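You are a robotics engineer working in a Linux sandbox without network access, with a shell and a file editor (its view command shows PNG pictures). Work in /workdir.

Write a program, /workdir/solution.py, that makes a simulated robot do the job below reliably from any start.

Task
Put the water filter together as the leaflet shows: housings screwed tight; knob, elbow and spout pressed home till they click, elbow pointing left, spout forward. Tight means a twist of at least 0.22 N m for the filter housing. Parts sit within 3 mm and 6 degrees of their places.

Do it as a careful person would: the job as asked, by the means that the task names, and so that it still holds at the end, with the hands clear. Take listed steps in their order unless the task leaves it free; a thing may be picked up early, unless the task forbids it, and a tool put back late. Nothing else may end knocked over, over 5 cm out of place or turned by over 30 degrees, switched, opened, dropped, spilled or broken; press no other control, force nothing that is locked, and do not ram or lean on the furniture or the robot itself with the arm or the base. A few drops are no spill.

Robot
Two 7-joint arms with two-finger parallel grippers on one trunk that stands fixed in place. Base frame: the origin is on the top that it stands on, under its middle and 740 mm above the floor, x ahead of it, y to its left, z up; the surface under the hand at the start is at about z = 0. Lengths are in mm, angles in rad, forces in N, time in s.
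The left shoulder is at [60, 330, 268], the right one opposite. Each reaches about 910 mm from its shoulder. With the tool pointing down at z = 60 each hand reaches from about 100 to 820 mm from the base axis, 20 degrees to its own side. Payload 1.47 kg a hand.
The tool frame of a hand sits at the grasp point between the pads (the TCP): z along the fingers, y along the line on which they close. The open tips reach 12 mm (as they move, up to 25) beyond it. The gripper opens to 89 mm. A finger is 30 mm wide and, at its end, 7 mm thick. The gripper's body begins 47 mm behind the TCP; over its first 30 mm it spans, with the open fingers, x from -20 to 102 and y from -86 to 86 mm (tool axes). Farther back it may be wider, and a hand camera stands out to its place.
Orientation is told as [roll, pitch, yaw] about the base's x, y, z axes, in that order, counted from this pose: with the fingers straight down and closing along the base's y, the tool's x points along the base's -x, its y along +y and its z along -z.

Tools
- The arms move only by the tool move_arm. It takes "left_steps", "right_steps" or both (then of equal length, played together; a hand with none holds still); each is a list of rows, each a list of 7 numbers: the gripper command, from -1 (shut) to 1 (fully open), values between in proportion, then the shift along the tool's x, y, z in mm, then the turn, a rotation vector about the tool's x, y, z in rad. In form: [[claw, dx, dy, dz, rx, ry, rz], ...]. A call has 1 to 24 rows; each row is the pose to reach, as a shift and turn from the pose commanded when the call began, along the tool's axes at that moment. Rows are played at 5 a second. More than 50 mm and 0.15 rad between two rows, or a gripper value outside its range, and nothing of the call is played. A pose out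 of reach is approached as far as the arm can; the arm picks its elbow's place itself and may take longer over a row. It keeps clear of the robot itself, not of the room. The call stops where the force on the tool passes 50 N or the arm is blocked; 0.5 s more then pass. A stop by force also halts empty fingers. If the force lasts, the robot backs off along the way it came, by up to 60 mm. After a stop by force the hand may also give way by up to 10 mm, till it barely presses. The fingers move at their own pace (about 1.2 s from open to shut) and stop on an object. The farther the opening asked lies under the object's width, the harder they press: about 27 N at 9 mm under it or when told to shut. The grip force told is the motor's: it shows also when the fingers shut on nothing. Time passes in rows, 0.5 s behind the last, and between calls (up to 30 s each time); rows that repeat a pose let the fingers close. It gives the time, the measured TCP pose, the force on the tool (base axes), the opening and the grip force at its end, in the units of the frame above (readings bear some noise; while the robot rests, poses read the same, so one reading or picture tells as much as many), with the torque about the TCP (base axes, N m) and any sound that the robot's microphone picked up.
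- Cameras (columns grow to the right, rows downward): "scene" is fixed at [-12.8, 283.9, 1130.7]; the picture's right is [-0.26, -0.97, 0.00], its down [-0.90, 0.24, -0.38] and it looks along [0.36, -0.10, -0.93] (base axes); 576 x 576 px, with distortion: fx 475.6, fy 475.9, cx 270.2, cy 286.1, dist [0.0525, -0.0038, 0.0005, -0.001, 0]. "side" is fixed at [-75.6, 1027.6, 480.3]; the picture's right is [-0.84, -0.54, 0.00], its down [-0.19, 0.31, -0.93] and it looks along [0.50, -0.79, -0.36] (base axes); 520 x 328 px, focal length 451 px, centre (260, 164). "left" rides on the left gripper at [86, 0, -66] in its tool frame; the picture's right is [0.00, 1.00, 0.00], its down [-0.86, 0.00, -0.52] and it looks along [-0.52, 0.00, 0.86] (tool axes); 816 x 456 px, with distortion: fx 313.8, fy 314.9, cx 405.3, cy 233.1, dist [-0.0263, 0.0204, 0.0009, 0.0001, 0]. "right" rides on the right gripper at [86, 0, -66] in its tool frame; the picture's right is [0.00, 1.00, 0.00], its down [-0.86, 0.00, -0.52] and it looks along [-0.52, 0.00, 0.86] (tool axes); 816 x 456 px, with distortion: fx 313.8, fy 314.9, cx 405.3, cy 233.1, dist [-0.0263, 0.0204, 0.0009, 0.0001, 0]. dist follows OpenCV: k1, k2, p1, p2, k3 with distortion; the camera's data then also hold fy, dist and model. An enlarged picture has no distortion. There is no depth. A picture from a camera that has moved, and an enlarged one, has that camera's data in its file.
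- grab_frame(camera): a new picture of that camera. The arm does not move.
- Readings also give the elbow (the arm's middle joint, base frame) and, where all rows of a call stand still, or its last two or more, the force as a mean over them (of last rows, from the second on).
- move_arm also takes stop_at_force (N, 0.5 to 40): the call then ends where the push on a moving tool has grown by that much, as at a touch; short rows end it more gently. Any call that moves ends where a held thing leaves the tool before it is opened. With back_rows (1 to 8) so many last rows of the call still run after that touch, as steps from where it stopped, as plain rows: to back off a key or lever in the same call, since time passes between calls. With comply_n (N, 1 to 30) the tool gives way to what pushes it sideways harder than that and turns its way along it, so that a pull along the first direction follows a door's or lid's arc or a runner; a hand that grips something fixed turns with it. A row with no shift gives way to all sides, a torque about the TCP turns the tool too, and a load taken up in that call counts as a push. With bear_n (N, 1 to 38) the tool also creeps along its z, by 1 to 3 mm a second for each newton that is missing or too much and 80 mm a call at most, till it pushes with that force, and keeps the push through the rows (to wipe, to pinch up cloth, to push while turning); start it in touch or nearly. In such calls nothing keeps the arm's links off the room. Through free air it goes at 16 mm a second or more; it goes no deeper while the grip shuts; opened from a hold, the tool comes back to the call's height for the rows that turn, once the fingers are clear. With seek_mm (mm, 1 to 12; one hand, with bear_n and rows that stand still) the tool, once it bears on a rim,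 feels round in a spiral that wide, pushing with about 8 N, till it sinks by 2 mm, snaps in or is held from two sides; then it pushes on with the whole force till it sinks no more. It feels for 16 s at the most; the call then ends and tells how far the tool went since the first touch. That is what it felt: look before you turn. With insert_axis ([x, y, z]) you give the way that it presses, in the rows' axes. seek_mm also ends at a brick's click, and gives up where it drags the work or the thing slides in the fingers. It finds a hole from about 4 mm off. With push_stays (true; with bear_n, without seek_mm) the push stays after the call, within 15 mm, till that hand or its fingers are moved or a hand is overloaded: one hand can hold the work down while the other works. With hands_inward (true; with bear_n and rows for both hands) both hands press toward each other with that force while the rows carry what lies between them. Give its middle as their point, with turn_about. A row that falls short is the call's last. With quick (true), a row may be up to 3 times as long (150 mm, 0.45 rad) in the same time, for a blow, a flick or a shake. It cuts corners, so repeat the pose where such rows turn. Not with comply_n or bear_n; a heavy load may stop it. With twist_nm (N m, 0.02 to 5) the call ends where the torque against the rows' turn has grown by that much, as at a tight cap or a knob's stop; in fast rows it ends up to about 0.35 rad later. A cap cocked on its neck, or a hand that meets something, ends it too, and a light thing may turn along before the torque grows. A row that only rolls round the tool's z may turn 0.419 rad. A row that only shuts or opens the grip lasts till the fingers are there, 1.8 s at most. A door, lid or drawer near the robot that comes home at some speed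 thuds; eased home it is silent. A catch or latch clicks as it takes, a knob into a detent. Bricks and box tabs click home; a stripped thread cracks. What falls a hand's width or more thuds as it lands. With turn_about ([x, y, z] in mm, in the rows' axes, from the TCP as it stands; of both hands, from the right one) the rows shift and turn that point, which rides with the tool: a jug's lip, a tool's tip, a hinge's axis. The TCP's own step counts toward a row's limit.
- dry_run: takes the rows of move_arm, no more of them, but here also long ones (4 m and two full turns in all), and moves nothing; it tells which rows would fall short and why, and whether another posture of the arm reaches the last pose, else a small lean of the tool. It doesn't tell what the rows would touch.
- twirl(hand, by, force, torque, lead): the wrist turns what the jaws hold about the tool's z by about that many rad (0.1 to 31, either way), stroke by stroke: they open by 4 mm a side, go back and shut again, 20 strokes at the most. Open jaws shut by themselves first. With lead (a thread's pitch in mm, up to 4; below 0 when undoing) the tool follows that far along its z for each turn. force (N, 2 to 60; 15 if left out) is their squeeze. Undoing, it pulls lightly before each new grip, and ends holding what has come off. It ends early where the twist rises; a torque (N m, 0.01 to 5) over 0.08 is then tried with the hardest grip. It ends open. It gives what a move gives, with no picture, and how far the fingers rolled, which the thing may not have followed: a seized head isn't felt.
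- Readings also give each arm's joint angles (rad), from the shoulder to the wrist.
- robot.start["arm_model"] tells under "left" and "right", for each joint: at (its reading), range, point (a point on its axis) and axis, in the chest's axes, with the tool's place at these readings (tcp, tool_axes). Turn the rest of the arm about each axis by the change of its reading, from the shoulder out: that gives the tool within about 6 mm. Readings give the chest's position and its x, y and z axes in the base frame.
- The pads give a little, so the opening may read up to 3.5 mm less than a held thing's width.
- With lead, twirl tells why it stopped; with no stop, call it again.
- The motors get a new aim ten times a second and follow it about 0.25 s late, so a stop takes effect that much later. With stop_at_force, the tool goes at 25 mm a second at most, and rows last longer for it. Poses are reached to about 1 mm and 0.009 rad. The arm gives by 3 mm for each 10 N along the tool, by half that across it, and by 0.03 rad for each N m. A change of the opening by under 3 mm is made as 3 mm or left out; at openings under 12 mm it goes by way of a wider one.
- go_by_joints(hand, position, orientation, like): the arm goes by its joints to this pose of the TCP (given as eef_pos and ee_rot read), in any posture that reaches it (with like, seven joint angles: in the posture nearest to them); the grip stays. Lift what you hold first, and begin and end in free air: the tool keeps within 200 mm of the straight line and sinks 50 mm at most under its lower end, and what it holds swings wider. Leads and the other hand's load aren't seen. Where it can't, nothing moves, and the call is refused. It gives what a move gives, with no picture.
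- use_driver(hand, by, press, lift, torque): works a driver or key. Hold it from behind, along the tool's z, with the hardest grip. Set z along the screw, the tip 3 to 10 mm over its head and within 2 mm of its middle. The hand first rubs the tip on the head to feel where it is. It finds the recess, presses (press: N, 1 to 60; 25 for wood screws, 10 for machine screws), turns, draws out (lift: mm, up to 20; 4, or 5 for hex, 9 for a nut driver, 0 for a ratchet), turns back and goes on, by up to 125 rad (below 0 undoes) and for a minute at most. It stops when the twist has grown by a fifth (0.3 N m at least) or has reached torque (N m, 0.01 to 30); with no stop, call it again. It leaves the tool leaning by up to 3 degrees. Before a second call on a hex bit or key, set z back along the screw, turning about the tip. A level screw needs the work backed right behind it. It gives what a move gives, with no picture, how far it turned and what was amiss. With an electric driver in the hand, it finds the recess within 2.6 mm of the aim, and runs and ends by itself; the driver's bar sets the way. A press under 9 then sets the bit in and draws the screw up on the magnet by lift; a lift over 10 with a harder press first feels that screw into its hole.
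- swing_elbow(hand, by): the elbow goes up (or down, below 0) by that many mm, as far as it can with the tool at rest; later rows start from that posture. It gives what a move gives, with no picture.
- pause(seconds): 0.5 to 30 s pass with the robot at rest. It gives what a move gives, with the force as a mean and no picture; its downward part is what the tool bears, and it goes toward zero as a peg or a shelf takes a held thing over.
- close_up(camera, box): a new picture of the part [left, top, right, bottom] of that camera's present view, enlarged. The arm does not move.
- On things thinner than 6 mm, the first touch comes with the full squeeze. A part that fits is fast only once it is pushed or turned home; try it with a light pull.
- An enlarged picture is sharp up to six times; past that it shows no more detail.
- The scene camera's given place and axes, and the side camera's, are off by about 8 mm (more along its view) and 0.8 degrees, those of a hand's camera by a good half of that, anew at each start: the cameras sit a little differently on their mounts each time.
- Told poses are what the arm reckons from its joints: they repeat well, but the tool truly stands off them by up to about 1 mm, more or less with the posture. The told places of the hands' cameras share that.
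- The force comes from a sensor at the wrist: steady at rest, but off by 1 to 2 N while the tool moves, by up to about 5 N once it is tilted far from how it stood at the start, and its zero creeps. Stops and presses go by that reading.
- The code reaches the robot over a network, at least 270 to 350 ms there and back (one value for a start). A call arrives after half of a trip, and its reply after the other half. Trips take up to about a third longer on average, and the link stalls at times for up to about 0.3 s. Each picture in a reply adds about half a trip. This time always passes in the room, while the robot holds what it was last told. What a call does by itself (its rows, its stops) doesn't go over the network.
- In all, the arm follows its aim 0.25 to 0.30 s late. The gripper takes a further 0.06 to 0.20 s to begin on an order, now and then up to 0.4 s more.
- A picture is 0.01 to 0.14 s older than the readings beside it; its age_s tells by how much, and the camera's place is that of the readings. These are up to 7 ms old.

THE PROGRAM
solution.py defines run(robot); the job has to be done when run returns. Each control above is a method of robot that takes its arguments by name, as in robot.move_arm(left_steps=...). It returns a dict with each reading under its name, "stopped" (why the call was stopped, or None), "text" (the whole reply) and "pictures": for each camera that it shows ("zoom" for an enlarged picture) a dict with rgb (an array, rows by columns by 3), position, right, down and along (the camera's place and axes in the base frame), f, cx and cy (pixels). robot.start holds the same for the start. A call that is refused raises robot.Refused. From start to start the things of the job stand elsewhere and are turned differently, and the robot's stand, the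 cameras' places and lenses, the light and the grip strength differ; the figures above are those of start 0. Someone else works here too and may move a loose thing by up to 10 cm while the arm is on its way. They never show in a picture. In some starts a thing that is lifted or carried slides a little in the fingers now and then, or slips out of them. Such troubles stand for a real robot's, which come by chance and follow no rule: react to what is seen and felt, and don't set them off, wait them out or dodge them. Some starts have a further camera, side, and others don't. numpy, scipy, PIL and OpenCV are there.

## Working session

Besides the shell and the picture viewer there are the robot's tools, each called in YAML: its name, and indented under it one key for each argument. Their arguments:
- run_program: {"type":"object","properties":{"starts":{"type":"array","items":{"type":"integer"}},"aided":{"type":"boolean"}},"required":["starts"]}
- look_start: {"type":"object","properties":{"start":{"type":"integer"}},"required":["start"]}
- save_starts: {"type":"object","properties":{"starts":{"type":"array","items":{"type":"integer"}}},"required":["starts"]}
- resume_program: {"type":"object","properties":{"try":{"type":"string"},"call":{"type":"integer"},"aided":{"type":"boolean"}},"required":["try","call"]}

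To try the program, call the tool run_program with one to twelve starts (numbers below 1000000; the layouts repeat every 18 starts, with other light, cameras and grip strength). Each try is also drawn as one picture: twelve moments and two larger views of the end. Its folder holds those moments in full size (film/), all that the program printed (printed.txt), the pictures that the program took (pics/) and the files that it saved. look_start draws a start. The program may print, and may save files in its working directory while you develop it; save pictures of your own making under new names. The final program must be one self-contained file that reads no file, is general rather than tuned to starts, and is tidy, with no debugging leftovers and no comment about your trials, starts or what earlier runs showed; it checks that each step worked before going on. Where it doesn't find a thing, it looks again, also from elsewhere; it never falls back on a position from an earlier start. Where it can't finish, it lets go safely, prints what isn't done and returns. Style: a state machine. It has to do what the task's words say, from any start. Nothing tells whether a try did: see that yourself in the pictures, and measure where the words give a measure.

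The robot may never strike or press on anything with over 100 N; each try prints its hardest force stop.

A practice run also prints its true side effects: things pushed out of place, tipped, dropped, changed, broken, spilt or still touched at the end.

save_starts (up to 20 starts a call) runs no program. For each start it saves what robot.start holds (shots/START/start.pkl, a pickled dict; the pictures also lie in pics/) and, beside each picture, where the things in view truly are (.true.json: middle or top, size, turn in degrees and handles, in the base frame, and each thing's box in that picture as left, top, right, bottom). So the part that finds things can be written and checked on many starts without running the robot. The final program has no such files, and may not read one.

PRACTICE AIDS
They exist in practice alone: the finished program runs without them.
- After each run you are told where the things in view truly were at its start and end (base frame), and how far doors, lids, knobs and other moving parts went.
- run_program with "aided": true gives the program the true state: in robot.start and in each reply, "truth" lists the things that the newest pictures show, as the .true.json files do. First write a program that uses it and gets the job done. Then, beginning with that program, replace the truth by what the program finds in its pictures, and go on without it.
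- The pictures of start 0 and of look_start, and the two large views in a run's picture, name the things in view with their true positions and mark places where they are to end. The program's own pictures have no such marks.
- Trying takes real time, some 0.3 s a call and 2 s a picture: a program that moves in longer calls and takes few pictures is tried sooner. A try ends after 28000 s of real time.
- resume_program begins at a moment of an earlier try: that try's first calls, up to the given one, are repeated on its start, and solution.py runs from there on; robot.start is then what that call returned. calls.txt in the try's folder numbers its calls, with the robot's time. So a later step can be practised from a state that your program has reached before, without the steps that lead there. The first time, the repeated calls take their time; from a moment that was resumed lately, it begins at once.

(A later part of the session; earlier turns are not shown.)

run_program:
  starts: [432,434,437,439,441,442,447,449]
  aided: true

```text
start 432: the program ran to its end; ended at 1801 s after 865 calls; force stops 1, the hardest at 50 N; side effects: wf seal2 is still touched; picture: runs/037_start432/film.png
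truly, at the start (base frame, mm): water filter base middle [492.0, 80.0, 31.0], turned 93.0 degrees; rubber seal middle [234.0, 473.0, 15.0], turned 0.0 degrees; sediment cartridge middle [434.0, 364.0, 47.0], turned 0.0 degrees; rubber seal middle [334.0, 473.0, 15.0], turned 0.0 degrees; carbon cartridge middle [269.0, 348.0, 47.0], turned -118.0 degrees; rubber seal middle [434.0, 474.0, 15.0], turned 0.0 degrees; mineral cartridge middle [334.0, 364.0, 47.0], turned 0.0 degrees; filter housing middle [265.0, -288.0, 32.0], turned -20.0 degrees; filter housing middle [354.0, -187.0, 57.0], turned -1.0 degrees; filter housing middle [454.0, -189.0, 57.0], turned -1.0 degrees; filter spout middle [451.0, -315.0, 88.0], turned -2.0 degrees; inlet elbow middle [351.0, -290.0, 28.0], turned 89.0 degrees; flow knob middle [89.0, -187.0, 9.0], turned 145.0 degrees; water filter leaflet middle [630.0, 507.0, 133.0], turned -88.0 degrees; cartridge tray middle [334.0, 419.0, 6.0], turned -90.0 degrees; housing tray middle [353.0, -242.0, 10.0], turned -91.0 degrees
truly, at the end (base frame, mm): water filter base middle [492.0, 80.0, 31.0], turned 93.0 degrees; rubber seal middle [483.0, -5.0, 35.0], turned 56.0 degrees; sediment cartridge middle [433.0, 364.0, 47.0], turned 1.0 degrees; rubber seal middle [341.0, 333.0, 33.0], turned 51.0 degrees; carbon cartridge middle [269.0, 348.0, 47.0], turned -118.0 degrees; rubber seal middle [479.0, 78.0, 118.0], turned 93.0 degrees; mineral cartridge middle [334.0, 364.0, 47.0], turned 0.0 degrees; filter housing middle [265.0, -288.0, 32.0], turned -20.0 degrees; filter housing middle [354.0, -187.0, 57.0], turned -1.0 degrees; filter housing middle [454.0, -189.0, 57.0], turned -1.0 degrees; filter spout middle [405.0, -99.0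, 10.0], turned -91.0 degrees; inlet elbow middle [421.0, -155.0, 13.0], turned -147.0 degrees; flow knob middle [89.0, -187.0, 9.0], turned 145.0 degrees; housing tray middle [353.0, -242.0, 10.0], turned -91.0 degrees; checked napkin middle [130.0, -569.0, 17.0], its own corners [[77.0, -566.0, 25.0], [139.0, -657.0, 3.0], [106.0, -611.0, 32.0], [70.0, -458.0, 3.0]], 19% lying open; cartridge tray middle [334.0, 419.0, 6.0], turned -90.0 degrees
spou#90 carry: the spout is not in the fingers
spou#114 inspect: the spout is not where it was
spou#165 inspect: the spout is not where it was
spou#240 nudge: no spout is to be seen
spou#314 nudge: no spout is to be seen
spou#314 SKIP spout
elbo#330 carry: stopped (right hand): the force on the tool passed its limit at 50 N (the readings 
elbo#335 carry: the elbow is not in the fingers
elbo#358 nudge: there is no room to take the elbow
elbo#412 nudge: there is no room to take the elbow
elbo#465 nudge: there is no room to take the elbow
elbo#519 nudge: there is no room to take the elbow
elbo#570 inspect: the elbow is not where it was
elbo#571 SKIP elbow
seal#588 carry: the seal is not in the fingers
seal#617 carry: the seal is not in the fingers
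seal#672 approach: the seal is not where it was
seal#699 carry: the seal is not in the fingers
seal#768 carry: the seal is not in the fingers
seal#799 grip: the fingers do not get to the seal
seal#829 grip: the fingers do not get to the seal
seal#865 WATCHDOG

start 434: the program ran to its end; ended at 1656 s after 800 calls; force stops 0; side effects: none; picture: runs/037_start434/film.png
truly, at the start (base frame, mm): water filter base middle [455.0, -240.0, 31.0], turned -174.0 degrees; rubber seal middle [248.0, 102.0, 15.0], turned -2.0 degrees; sediment cartridge middle [445.0, -13.0, 47.0], turned -2.0 degrees; rubber seal middle [348.0, 99.0, 15.0], turned -2.0 degrees; carbon cartridge middle [216.0, -7.0, 47.0], turned -132.0 degrees; rubber seal middle [448.0, 96.0, 15.0], turned -2.0 degrees; mineral cartridge middle [345.0, -10.0, 47.0], turned -2.0 degrees; filter housing middle [103.0, -624.0, 28.0], turned 84.0 degrees; filter housing middle [358.0, -479.0, 57.0], turned 5.0 degrees; filter housing middle [458.0, -469.0, 57.0], turned 5.0 degrees; filter spout middle [469.0, -595.0, 88.0], turned 5.0 degrees; inlet elbow middle [368.0, -582.0, 28.0], turned 95.0 degrees; flow knob middle [239.0, -546.0, 13.0], turned 94.0 degrees; cartridge tray middle [347.0, 45.0, 6.0], turned -92.0 degrees; water filter leaflet middle [643.0, 178.0, 133.0], turned -90.0 degrees; housing tray middle [363.0, -534.0, 10.0], turned -85.0 degrees
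truly, at the end (base frame, mm): water filter base middle [455.0, -240.0, 31.0], turned -174.0 degrees; rubber seal middle [248.0, 102.0, 15.0], turned -2.0 degrees; sediment cartridge middle [445.0, -13.0, 47.0], turned -2.0 degrees; rubber seal middle [348.0, 99.0, 15.0], turned -2.0 degrees; carbon cartridge middle [216.0, -7.0, 47.0], turned -132.0 degrees; rubber seal middle [448.0, 96.0, 15.0], turned -2.0 degrees; mineral cartridge middle [345.0, -10.0, 47.0], turned -2.0 degrees; filter housing middle [103.0, -624.0, 28.0], turned 84.0 degrees; filter housing middle [280.0, -457.0, 32.0], turned 84.0 degrees; filter housing middle [458.0, -469.0, 57.0], turned 6.0 degrees; filter spout middle [474.0, 283.0, 8.0], turned -136.0 degrees; inlet elbow middle [611.0, -237.0, 56.0], turned -171.0 degrees; flow knob middle [239.0, -546.0, 13.0], turned 94.0 degrees; cartridge tray middle [347.0, 45.0, 6.0], turned -92.0 degrees; water filter leaflet middle [643.0, 178.0, 133.0], turned -90.0 degrees; checked napkin middle [130.0, -919.0, 17.0], its own corners [[77.0, -916.0, 25.0], [139.0, -1007.0, 3.0], [106.0, -961.0, 32.0], [70.0, -808.0, 3.0]], 19% lying open
elbo#124 carry: the elbow is not in the fingers
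elbo#165 carry: the elbow is not in the fingers
spou#359 carry: the spout is not in the fingers
spou#463 carry: the spout is not in the fingers
spou#527 inspect: the spout is not where it was
spou#578 inspect: the spout is not where it was
spou#653 nudge: no spout is to be seen
spou#702 inspect: the spout is not where it was
spou#703 SKIP spout
seal#714 inspect: the seal is not where it was
seal#800 inspect: the seal is not where it was
seal#800 WATCHDOG

start 437: the program ran to its end; ended at 1740 s after 935 calls; force stops 0; side effects: none; picture: runs/037_start437/film.png
truly, at the start (base frame, mm): water filter base middle [486.0, -234.0, 31.0], turned -24.0 degrees; rubber seal middle [262.0, 97.0, 15.0], turned -3.0 degrees; sediment cartridge middle [457.0, -23.0, 47.0], turned -3.0 degrees; rubber seal middle [362.0, 92.0, 15.0], turned -3.0 degrees; carbon cartridge middle [300.0, -7.0, 47.0], turned -92.0 degrees; rubber seal middle [462.0, 87.0, 15.0], turned -3.0 degrees; mineral cartridge middle [357.0, -18.0, 47.0], turned -3.0 degrees; filter housing middle [95.0, -482.0, 28.0], turned -112.0 degrees; filter housing middle [340.0, -525.0, 57.0], turned 0.0 degrees; filter housing middle [440.0, -525.0, 57.0], turned 0.0 degrees; filter spout middle [440.0, -651.0, 88.0], turned 0.0 degrees; inlet elbow middle [340.0, -628.0, 28.0], turned 90.0 degrees; flow knob middle [242.0, -539.0, 13.0], turned -141.0 degrees; cartridge tray middle [359.0, 37.0, 6.0], turned -93.0 degrees; water filter leaflet middle [640.0, 145.0, 133.0], turned -90.0 degrees; housing tray middle [340.0, -580.0, 10.0], turned -90.0 degrees
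truly, at the end (base frame, mm): water filter base middle [487.0, -233.0, 31.0], turned -24.0 degrees; rubber seal middle [262.0, 97.0, 15.0], turned -3.0 degrees; sediment cartridge middle [457.0, -23.0, 47.0], turned -3.0 degrees; rubber seal middle [362.0, 92.0, 15.0], turned -3.0 degrees; carbon cartridge middle [300.0, -7.0, 47.0], turned -92.0 degrees; rubber seal middle [462.0, 87.0, 15.0], turned -3.0 degrees; mineral cartridge middle [357.0, -18.0, 47.0], turned -3.0 degrees; filter housing middle [95.0, -482.0, 28.0], turned -112.0 degrees; filter housing middle [339.0, -525.0, 57.0], turned -1.0 degrees; filter housing middle [439.0, -525.0, 57.0], turned 0.0 degrees; filter spout middle [615.0, -306.0, 117.0], turned -24.0 degrees; inlet elbow middle [350.0, -158.0, 56.0], turned -23.0 degrees; flow knob middle [241.0, -539.0, 13.0], turned -141.0 degrees; checked napkin middle [130.0, -919.0, 17.0], its own corners [[77.0, -916.0, 25.0], [139.0, -1007.0, 3.0], [106.0, -961.0, 32.0], [70.0, -808.0, 3.0]], 19% lying open
spou#123 carry: the spout is not in the fingers
spou#208 carry: the spout is not in the fingers
elbo#382 carry: the elbow is not in the fingers
elbo#486 carry: the elbow is not in the fingers
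seal#636 nudge: no seal is to be seen
seal#713 nudge: no seal is to be seen
seal#787 nudge: no seal is to be seen
seal#861 nudge: no seal is to be seen
seal#935 WATCHDOG

start 439: the program ran to its end; ended at 1737 s after 832 calls; force stops 0; side effects: wf seal1 is still touched; picture: runs/037_start439/film.png
truly, at the start (base frame, mm): water filter base middle [538.0, 7.0, 31.0], turned 22.0 degrees; rubber seal middle [268.0, 423.0, 15.0], turned 0.0 degrees; sediment cartridge middle [468.0, 314.0, 47.0], turned 0.0 degrees; rubber seal middle [368.0, 423.0, 15.0], turned 0.0 degrees; carbon cartridge middle [296.0, 341.0, 47.0], turned -34.0 degrees; rubber seal middle [468.0, 424.0, 15.0], turned 0.0 degrees; mineral cartridge middle [368.0, 314.0, 47.0], turned 0.0 degrees; filter housing middle [271.0, -342.0, 32.0], turned -9.0 degrees; filter housing middle [358.0, -242.0, 57.0], turned 3.0 degrees; filter housing middle [458.0, -237.0, 57.0], turned 3.0 degrees; filter spout middle [464.0, -363.0, 88.0], turned 3.0 degrees; inlet elbow middle [363.0, -346.0, 28.0], turned 93.0 degrees; flow knob middle [66.0, -214.0, 9.0], turned 145.0 degrees; cartridge tray middle [368.0, 369.0, 6.0], turned -90.0 degrees; housing tray middle [361.0, -297.0, 10.0], turned -87.0 degrees; water filter leaflet middle [642.0, 421.0, 133.0], turned -90.0 degrees
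truly, at the end (base frame, mm): water filter base middle [538.0, 7.0, 31.0], turned 22.0 degrees; rubber seal middle [279.0, 419.0, 15.0], turned 1.0 degrees; sediment cartridge middle [468.0, 314.0, 47.0], turned 0.0 degrees; rubber seal middle [414.0, 453.0, 68.0], turned 2.0 degrees; carbon cartridge middle [296.0, 341.0, 47.0], turned -34.0 degrees; rubber seal middle [468.0, 424.0, 15.0], turned 0.0 degrees; mineral cartridge middle [368.0, 314.0, 47.0], turned 0.0 degrees; filter housing middle [271.0, -342.0, 32.0], turned -9.0 degrees; filter housing middle [358.0, -242.0, 57.0], turned 3.0 degrees; filter housing middle [458.0, -237.0, 57.0], turned 3.0 degrees; filter spout middle [672.0, 26.0, 24.0], turned 66.0 degrees; inlet elbow middle [348.0, -205.0, 25.0], turned -143.0 degrees; flow knob middle [66.0, -214.0, 9.0], turned 145.0 degrees; cartridge tray middle [368.0, 369.0, 6.0], turned -90.0 degrees; water filter leaflet middle [642.0, 421.0, 133.0], turned -90.0 degrees; checked napkin middle [130.0, -619.0, 17.0], its own corners [[77.0, -616.0, 25.0], [139.0, -707.0, 3.0], [106.0, -661.0, 32.0], [70.0, -508.0, 3.0]], 19% lying open
elbo#93 carry: the elbow is not in the fingers
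elbo#115 nudge: there is no room to take the elbow
elbo#168 nudge: there is no room to take the elbow
elbo#221 nudge: there is no room to take the elbow
elbo#274 nudge: there is no room to take the elbow
elbo#275 SKIP elbow
spou#295 carry: the spout is not in the fingers
spou#320 inspect: the spout is not where it was
spou#488 carry: the spout is not in the fingers
spou#614 tap: the spout has gone down beside the hole
spou#657 nudge: there is no room to take the spout
spou#706 nudge: there is no room to take the spout
spou#754 nudge: there is no room to take the spout
spou#754 SKIP spout
seal#771 carry: the seal is not in the fingers
seal#832 WATCHDOG

start 441: the program ran to its end; ended at 1750 s after 791 calls; force stops 0; side effects: none; picture: runs/037_start441/film.png
truly, at the start (base frame, mm): water filter base middle [501.0, -9.0, 31.0], turned -161.0 degrees; rubber seal middle [250.0, 452.0, 15.0], turned -8.0 degrees; sediment cartridge middle [433.0, 316.0, 47.0], turned -8.0 degrees; rubber seal middle [349.0, 438.0, 15.0], turned -8.0 degrees; carbon cartridge middle [275.0, 337.0, 47.0], turned -13.0 degrees; rubber seal middle [448.0, 425.0, 15.0], turned -8.0 degrees; mineral cartridge middle [334.0, 330.0, 47.0], turned -8.0 degrees; filter housing middle [221.0, -226.0, 57.0], turned 3.0 degrees; filter housing middle [321.0, -222.0, 57.0], turned 3.0 degrees; filter housing middle [421.0, -217.0, 57.0], turned 3.0 degrees; filter spout middle [427.0, -343.0, 88.0], turned 3.0 degrees; inlet elbow middle [326.0, -325.0, 28.0], turned 93.0 degrees; flow knob middle [280.0, -325.0, 13.0], turned -7.0 degrees; cartridge tray middle [341.0, 384.0, 6.0], turned -98.0 degrees; housing tray middle [324.0, -277.0, 10.0], turned -87.0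 degrees; water filter leaflet middle [640.0, 445.0, 133.0], turned -90.0 degrees
truly, at the end (base frame, mm): water filter base middle [501.0, -9.0, 31.0], turned -162.0 degrees; rubber seal middle [585.0, 5.0, 35.0], turned 66.0 degrees; sediment cartridge middle [433.0, 316.0, 47.0], turned -8.0 degrees; rubber seal middle [470.0, 98.0, 3.0], turned -34.0 degrees; carbon cartridge middle [275.0, 337.0, 47.0], turned -13.0 degrees; rubber seal middle [482.0, 289.0, 13.0], turned -22.0 degrees; mineral cartridge middle [334.0, 330.0, 47.0], turned -8.0 degrees; filter housing middle [221.0, -226.0, 57.0], turned 3.0 degrees; filter housing middle [321.0, -222.0, 57.0], turned 3.0 degrees; filter housing middle [421.0, -217.0, 57.0], turned 2.0 degrees; filter spout middle [357.0, -42.0, 117.0], turned -162.0 degrees; inlet elbow middle [434.0, -311.0, 28.0], turned -176.0 degrees; flow knob middle [280.0, -325.0, 13.0], turned -7.0 degrees; checked napkin middle [130.0, -619.0, 17.0], its own corners [[77.0, -616.0, 25.0], [139.0, -707.0, 3.0], [106.0, -661.0, 32.0], [70.0, -508.0, 3.0]], 19% lying open; housing tray middle [324.0, -277.0, 10.0], turned -87.0 degrees; water filter leaflet middle [640.0, 445.0, 133.0], turned -90.0 degrees
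spou#91 carry: the spout is not in the fingers
spou#128 carry: the spout is not in the fingers
elbo#299 inspect: the elbow is not where it was
elbo#358 carry: the elbow is not in the fingers
elbo#387 approach: the elbow is not where it was
elbo#412 approach: the elbow is not where it was
elbo#547 carry: the elbow is not in the fingers
elbo#644 approach: the elbow is not where it was
elbo#645 SKIP elbow
seal#664 carry: the seal is not in the fingers
seal#730 carry: the seal is not in the fingers
seal#790 WATCHDOG

start 442: the program ran to its end; ended at 1765 s after 863 calls; force stops 0; side effects: none; picture: runs/037_start442/film.png
truly, at the start (base frame, mm): water filter base middle [338.0, -270.0, 31.0], turned 38.0 degrees; rubber seal middle [163.0, 107.0, 15.0], turned -5.0 degrees; sediment cartridge middle [352.0, -20.0, 47.0], turned -5.0 degrees; rubber seal middle [262.0, 98.0, 15.0], turned -5.0 degrees; carbon cartridge middle [174.0, 24.0, 47.0], turned 14.0 degrees; rubber seal middle [362.0, 89.0, 15.0], turned -5.0 degrees; mineral cartridge middle [252.0, -11.0, 47.0], turned -5.0 degrees; filter housing middle [165.0, -510.0, 32.0], turned -107.0 degrees; filter housing middle [254.0, -527.0, 57.0], turned -4.0 degrees; filter housing middle [354.0, -533.0, 57.0], turned -4.0 degrees; filter spout middle [345.0, -659.0, 88.0], turned -4.0 degrees; inlet elbow middle [247.0, -630.0, 28.0], turned 86.0 degrees; flow knob middle [50.0, -615.0, 9.0], turned 60.0 degrees; water filter leaflet middle [543.0, 159.0, 133.0], turned -90.0 degrees; cartridge tray middle [257.0, 44.0, 6.0], turned -95.0 degrees; checked napkin middle [30.0, -919.0, 17.0], its own corners [[-23.0, -916.0, 25.0], [39.0, -1007.0, 3.0], [6.0, -961.0, 32.0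], [-30.0, -808.0, 3.0]], 19% lying open
truly, at the end (base frame, mm): water filter base middle [339.0, -271.0, 31.0], turned 38.0 degrees; rubber seal middle [192.0, 109.0, 15.0], turned -9.0 degrees; sediment cartridge middle [352.0, -20.0, 47.0], turned -5.0 degrees; rubber seal middle [258.0, -303.0, 44.0], turned -147.0 degrees; carbon cartridge middle [174.0, 24.0, 47.0], turned 14.0 degrees; rubber seal middle [285.0, -114.0, 3.0], turned -69.0 degrees; mineral cartridge middle [252.0, -11.0, 47.0], turned -5.0 degrees; filter housing middle [163.0, -504.0, 32.0], turned -107.0 degrees; filter housing middle [253.0, -519.0, 57.0], turned -4.0 degrees; filter housing middle [353.0, -527.0, 57.0], turned -5.0 degrees; filter spout middle [464.0, -193.0, 117.0], turned 37.0 degrees; inlet elbow middle [522.0, -606.0, 9.0], turned 150.0 degrees; housing tray middle [248.0, -574.0, 10.0], turned -94.0 degrees; cartridge tray middle [257.0, 44.0, 6.0], turned -95.0 degrees
elbo#120 carry: the elbow is not in the fingers
elbo#139 nudge: there is no room to take the elbow
elbo#188 nudge: there is no room to take the elbow
elbo#262 nudge: no elbow is to be seen
elbo#383 carry: the elbow is not in the fingers
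elbo#386 SKIP elbow
spou#402 carry: the spout is not in the fingers
spou#480 carry: the spout is not in the fingers
seal#616 inspect: the seal is not where it was
seal#679 carry: the seal is not in the fingers
seal#710 carry: the seal is not in the fingers
seal#811 nudge: the seal is not where it was
seal#863 WATCHDOG

start 447: the program ran to its end; ended at 1956 s after 1003 calls; force stops 0; side effects: none; picture: runs/037_start447/film.png
truly, at the start (base frame, mm): water filter base middle [517.0, -303.0, 31.0], turned -163.0 degrees; rubber seal middle [250.0, 102.0, 15.0], turned -5.0 degrees; sediment cartridge middle [440.0, -23.0, 47.0], turned -5.0 degrees; rubber seal middle [350.0, 94.0, 15.0], turned -5.0 degrees; carbon cartridge middle [243.0, -50.0, 47.0], turned 55.0 degrees; rubber seal middle [449.0, 86.0, 15.0], turned -5.0 degrees; mineral cartridge middle [341.0, -15.0, 47.0], turned -5.0 degrees; filter housing middle [261.0, -612.0, 32.0], turned -29.0 degrees; filter housing middle [354.0, -501.0, 57.0], turned -2.0 degrees; filter housing middle [454.0, -505.0, 57.0], turned -2.0 degrees; filter spout middle [450.0, -631.0, 88.0], turned -2.0 degrees; inlet elbow middle [351.0, -605.0, 28.0], turned 88.0 degrees; flow knob middle [101.0, -609.0, 9.0], turned -12.0 degrees; cartridge tray middle [345.0, 39.0, 6.0], turned -95.0 degrees; water filter leaflet middle [640.0, 145.0, 133.0], turned -90.0 degrees; checked napkin middle [130.0, -919.0, 17.0], its own corners [[77.0, -916.0, 25.0], [139.0, -1007.0, 3.0], [106.0, -961.0, 32.0], [70.0, -808.0, 3.0]], 19% lying open
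truly, at the end (base frame, mm): water filter base middle [517.0, -303.0, 31.0], turned -163.0 degrees; rubber seal middle [292.0, -58.0, 12.0], turned -88.0 degrees; sediment cartridge middle [440.0, -23.0, 47.0], turned -5.0 degrees; rubber seal middle [602.0, -292.0, 35.0], turned 110.0 degrees; carbon cartridge middle [243.0, -50.0, 47.0], turned 55.0 degrees; rubber seal middle [528.0, -223.0, 23.0], turned -24.0 degrees; mineral cartridge middle [341.0, -15.0, 47.0], turned -5.0 degrees; filter housing middle [261.0, -612.0, 32.0], turned -29.0 degrees; filter housing middle [354.0, -501.0, 57.0], turned -2.0 degrees; filter housing middle [451.0, -507.0, 57.0], turned -2.0 degrees; filter spout middle [372.0, -333.0, 117.0], turned -163.0 degrees; inlet elbow middle [425.0, -546.0, 13.0], turned 51.0 degrees; flow knob middle [101.0, -609.0, 9.0], turned -12.0 degrees; cartridge tray middle [345.0, 39.0, 6.0], turned -95.0 degrees; water filter leaflet middle [640.0, 145.0, 133.0], turned -90.0 degrees
elbo#88 carry: the elbow is not in the fingers
elbo#110 nudge: there is no room to take the elbow
elbo#161 nudge: there is no room to take the elbow
elbo#211 nudge: there is no room to take the elbow
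elbo#262 nudge: there is no room to take the elbow
elbo#263 SKIP elbow
spou#279 carry: the spout is not in the fingers
spou#381 carry: the spout is not in the fingers
spou#403 inspect: the spout is not where it was
spou#463 grip: the fingers do not get to the spout
spou#486 inspect: the spout is not where it was
seal#665 carry: the seal is not in the fingers
seal#685 nudge: the seal is not where it was
seal#746 carry: the seal is not in the fingers
seal#766 nudge: the seal is not where it was
seal#868 carry: the seal is not in the fingers
seal#906 carry: the seal is not in the fingers
seal#941 nudge: the seal is not where it was
seal#1003 WATCHDOG

start 449: the program ran to its end; ended at 1902 s after 923 calls; force stops 0; side effects: none; picture: runs/037_start449/film.png
truly, at the start (base frame, mm): water filter base middle [507.0, -19.0, 31.0], turned -165.0 degrees; rubber seal middle [241.0, 417.0, 15.0], turned 7.0 degrees; sediment cartridge middle [452.0, 332.0, 47.0], turned 7.0 degrees; rubber seal middle [340.0, 429.0, 15.0], turned 7.0 degrees; carbon cartridge middle [265.0, 286.0, 47.0], turned 19.0 degrees; rubber seal middle [439.0, 441.0, 15.0], turned 7.0 degrees; mineral cartridge middle [353.0, 320.0, 47.0], turned 7.0 degrees; filter housing middle [256.0, -223.0, 32.0], turned -102.0 degrees; filter housing middle [339.0, -229.0, 57.0], turned 2.0 degrees; filter housing middle [439.0, -227.0, 57.0], turned 2.0 degrees; filter spout middle [442.0, -353.0, 88.0], turned 1.0 degrees; inlet elbow middle [342.0, -333.0, 28.0], turned 92.0 degrees; flow knob middle [210.0, -286.0, 13.0], turned -166.0 degrees; housing tray middle [341.0, -284.0, 10.0], turned -88.0 degrees; cartridge tray middle [347.0, 374.0, 6.0], turned -83.0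 degrees
truly, at the end (base frame, mm): water filter base middle [507.0, -19.0, 31.0], turned -165.0 degrees; rubber seal middle [510.0, -33.0, 35.0], turned -175.0 degrees; sediment cartridge middle [452.0, 332.0, 47.0], turned 7.0 degrees; rubber seal middle [592.0, -11.0, 35.0], turned 128.0 degrees; carbon cartridge middle [510.0, -32.0, 89.0], turned 15.0 degrees; rubber seal middle [599.0, -12.0, 45.0], turned -106.0 degrees; mineral cartridge middle [353.0, 320.0, 47.0], turned 7.0 degrees; filter housing middle [256.0, -223.0, 32.0], turned -102.0 degrees; filter housing middle [339.0, -229.0, 57.0], turned 2.0 degrees; filter housing middle [457.0, -184.0, 37.0], turned 1.0 degrees; filter spout middle [407.0, -99.0, 32.0], turned -140.0 degrees; inlet elbow middle [342.0, -333.0, 28.0], turned 92.0 degrees; flow knob middle [210.0, -286.0, 13.0], turned -166.0 degrees; checked napkin middle [130.0, -619.0, 17.0], its own corners [[77.0, -616.0, 25.0], [139.0, -707.0, 3.0], [106.0, -661.0, 32.0], [70.0, -508.0, 3.0]], 19% lying open
spou#92 carry: the spout is not in the fingers
spou#116 inspect: the spout is not where it was
spou#167 inspect: the spout is not where it was
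spou#218 inspect: the spout is not where it was
spou#285 carry: the spout is not in the fingers
spou#288 SKIP spout
elbo#288 nudge: there is no room to take the elbow
elbo#331 nudge: there is no room to take the elbow
elbo#371 nudge: there is no room to take the elbow
elbo#423 nudge: there is no room to take the elbow
elbo#464 nudge: there is no room to take the elbow
elbo#515 inspect: the elbow is not where it was
elbo#516 SKIP elbow
seal#538 carry: the seal is not in the fingers
seal#588 carry: the seal is not in the fingers
seal#687 carry: the seal is not in the fingers
seal#717 carry: the seal is not in the fingers
carb#782 carry: the carbon cartridge is not in the fingers
hous#867 carry: the housing is not in the fingers
hous#919 WATCHDOG
```

```bash
cd /workdir/dev; mkdir -p bak4; cp p*.py bak4/; ls; wc -l p*.py; ls ../runs | tail -20; cat b.sh; cat lg.sh; cat x9.py
```

```text
b.sh
bak
bak2
bak3
bak4
ck.sh
dbg.py
e1.py
e10.py
e2.py
e3.py
e4.py
e5.py
e6.py
e7.py
e8.py
e9.py
e_common.py
e_tmp.py
ed.py
fing.py
k.sh
kin.py
lg.sh
lib0.py
m9l.npy
m9lt.npy
m9r.npy
m9rt.npy
mont.py
mounts.pkl
off.py
p1_geom.py
p2_outline.py
p3_view.py
p4_solids.py
p5_hand.py
p6_things.py
p7_room.py
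p8_arm.py
p9_plan.py
pa_job.py
s1.py
sh.py
t1.py
t10.py
t11.py
t12.py
t13.py
t14.py
t15.py
t16.py
t17.py
t18.py
t19.py
t2.py
t20.py
t21.py
t22.py
t23.py
t24.py
t25.py
t26.py
t27.py
t28.py
t29.py
t3.py
t30.py
t31.py
t32.py
t33.py
t34.py
t35.py
t36.py
t37.py
t38.py
t39.py
t4.py
t40.py
t41.py
t42.py
t43.py
t44.py
t45.py
t46.py
t47.py
t48.py
t49.py
t5.py
t6.py
t60.py
t61.py
t62.py
t63.py
t64.py
t65.py
t66.py
t7.py
t8.py
t9.py
tp.py
util.py
x1.py
x2.py
x3.py
x4.py
x5.py
x6.py
x7.py
x8.py
x9.py
    70 p1_geom.py
   119 p2_outline.py
   286 p3_view.py
   112 p4_solids.py
    62 p5_hand.py
   173 p6_things.py
   211 p7_room.py
   234 p8_arm.py
   146 p9_plan.py
   893 pa_job.py
  2306 total
034_start374
035_start364
035_start365
035_start370
036_start400
036_start404
036_start405
036_start407
036_start408
036_start411
036_start412
036_start413
037_start432
037_start434
037_start437
037_start439
037_start441
037_start442
037_start447
037_start449
#!/bin/bash
# build solution.py ; "b.sh final" leaves the debug wrapper out
cd /workdir/dev
if [ "$1" = final ]; then cat $(LC_ALL=C ls p[0-9a-z]_*.py) > ../solution.py; else cat $(LC_ALL=C ls p[0-9a-z]_*.py) dbg.py $@ > ../solution.py; fi
python3 -m py_compile ../solution.py && wc -l ../solution.py; rm -rf ../__pycache__
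#!/bin/bash
# condensed log: lg.sh run [from-regex]
sed -n "/${2:-.}/,\$p" /workdir/runs/$1/log.txt | sed -E 's/ +/ /g; s/stopped in row ([0-9]+) \([a-z]+ hand\): the force on the tool changed.*muc/TOUCH\1/; s/move_arm //; s/\[ /[/g; s/stop_at_force/saf/' | cut -c1-170

DBG['t_end']=2500; W_MAX=62*60
Job.MOST_SETBACKS=7
_in=Job.__init__
def _in2(self,robot):
    _in(self,robot); k=int(abs(robot.start['right_eef_pos'][0])*10+abs(robot.start['left_eef_pos'][1])*10)
    DBG['rng']=np.random.default_rng(k)
    self.steps=[STEPS[i] for i in ([10,11,1,2,0,5,7] if k%2 else [11,10,1,2,5,7,0])+[3,4,6,8,9]]
Job.__init__=_in2
_tv=Job.travel
def _tv2(self,arm,goal):
    D=DBG.setdefault('dropped',[])
    if sys._getframe(1).f_code.co_name=='carry' and self.goal is self.step and D.count(self.step)<(2 if self.step.kind in (SEAL,ELBOW,SPOUT) else 1):
        rng=DBG['rng']; D.append(self.step); self.setbacks=0
        f=rng.uniform(0,1)**2; p=(arm.aim if f<.5 else goal).copy(); p[:3,3]=(1-f)*arm.aim[:3,3]+f*goal[:3,3]
        tilt=rng.uniform(-.8,.8)*(self.step.kind is SEAL)+rng.uniform(-.15,.15)
        for up,t in itertools.product((0,30,70),(tilt,-tilt,0)):
            try: _tv(self,arm,raised(p,up)@turn(X,t))
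            except NoWay: continue
            print('     DROPPING',self.part.kind.name,'at',(arm.pose@self.held)[:3,3],'f %.2f'%f)
            DBG['nudge']=self.step.kind.is_round and rng.random()<(.25 if self.step.kind is SEAL else .8)
            arm.set_opening(min(89,self.grip.width+25)); arm.call('pause',seconds=1); arm.set_opening(0); self.check_hold(); break
    return _tv(self,arm,goal)
Job.travel=_tv2
_gu=Job.on_give_up
def _gu2(self):
    print('SKIP',self.step.kind.name)
    if self.held is not None or len(self.steps)==1: return _gu(self)
    self.steps.pop(0); self.setbacks, self.trouble, self.is_tight = 0, None, False; self.sounds.clear(); self.failures.clear()
    return State.INSPECT
Job.on_give_up=_gu2
_ch=Job.on_choose
def _ch2(self):
    if len(self.steps)<=5: return State.PARK
    if DBG.pop('nudge',0) and any(map(any,map(self.ways_to_nudge,self.room.all(self.step.kind)))): print('     FORCED NUDGE'); return State.NUDGE
    return _ch(self)
Job.on_choose=_ch2
_su=Job.on_survey
def _su2(self):
    if sum(1 for _ in DBG.setdefault('sv',[]) if _ is self.step)>=5: self.setbacks=99; return State.GIVE_UP
    DBG['sv'].append(self.step)
    return _su(self)
Job.on_survey=_su2
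```

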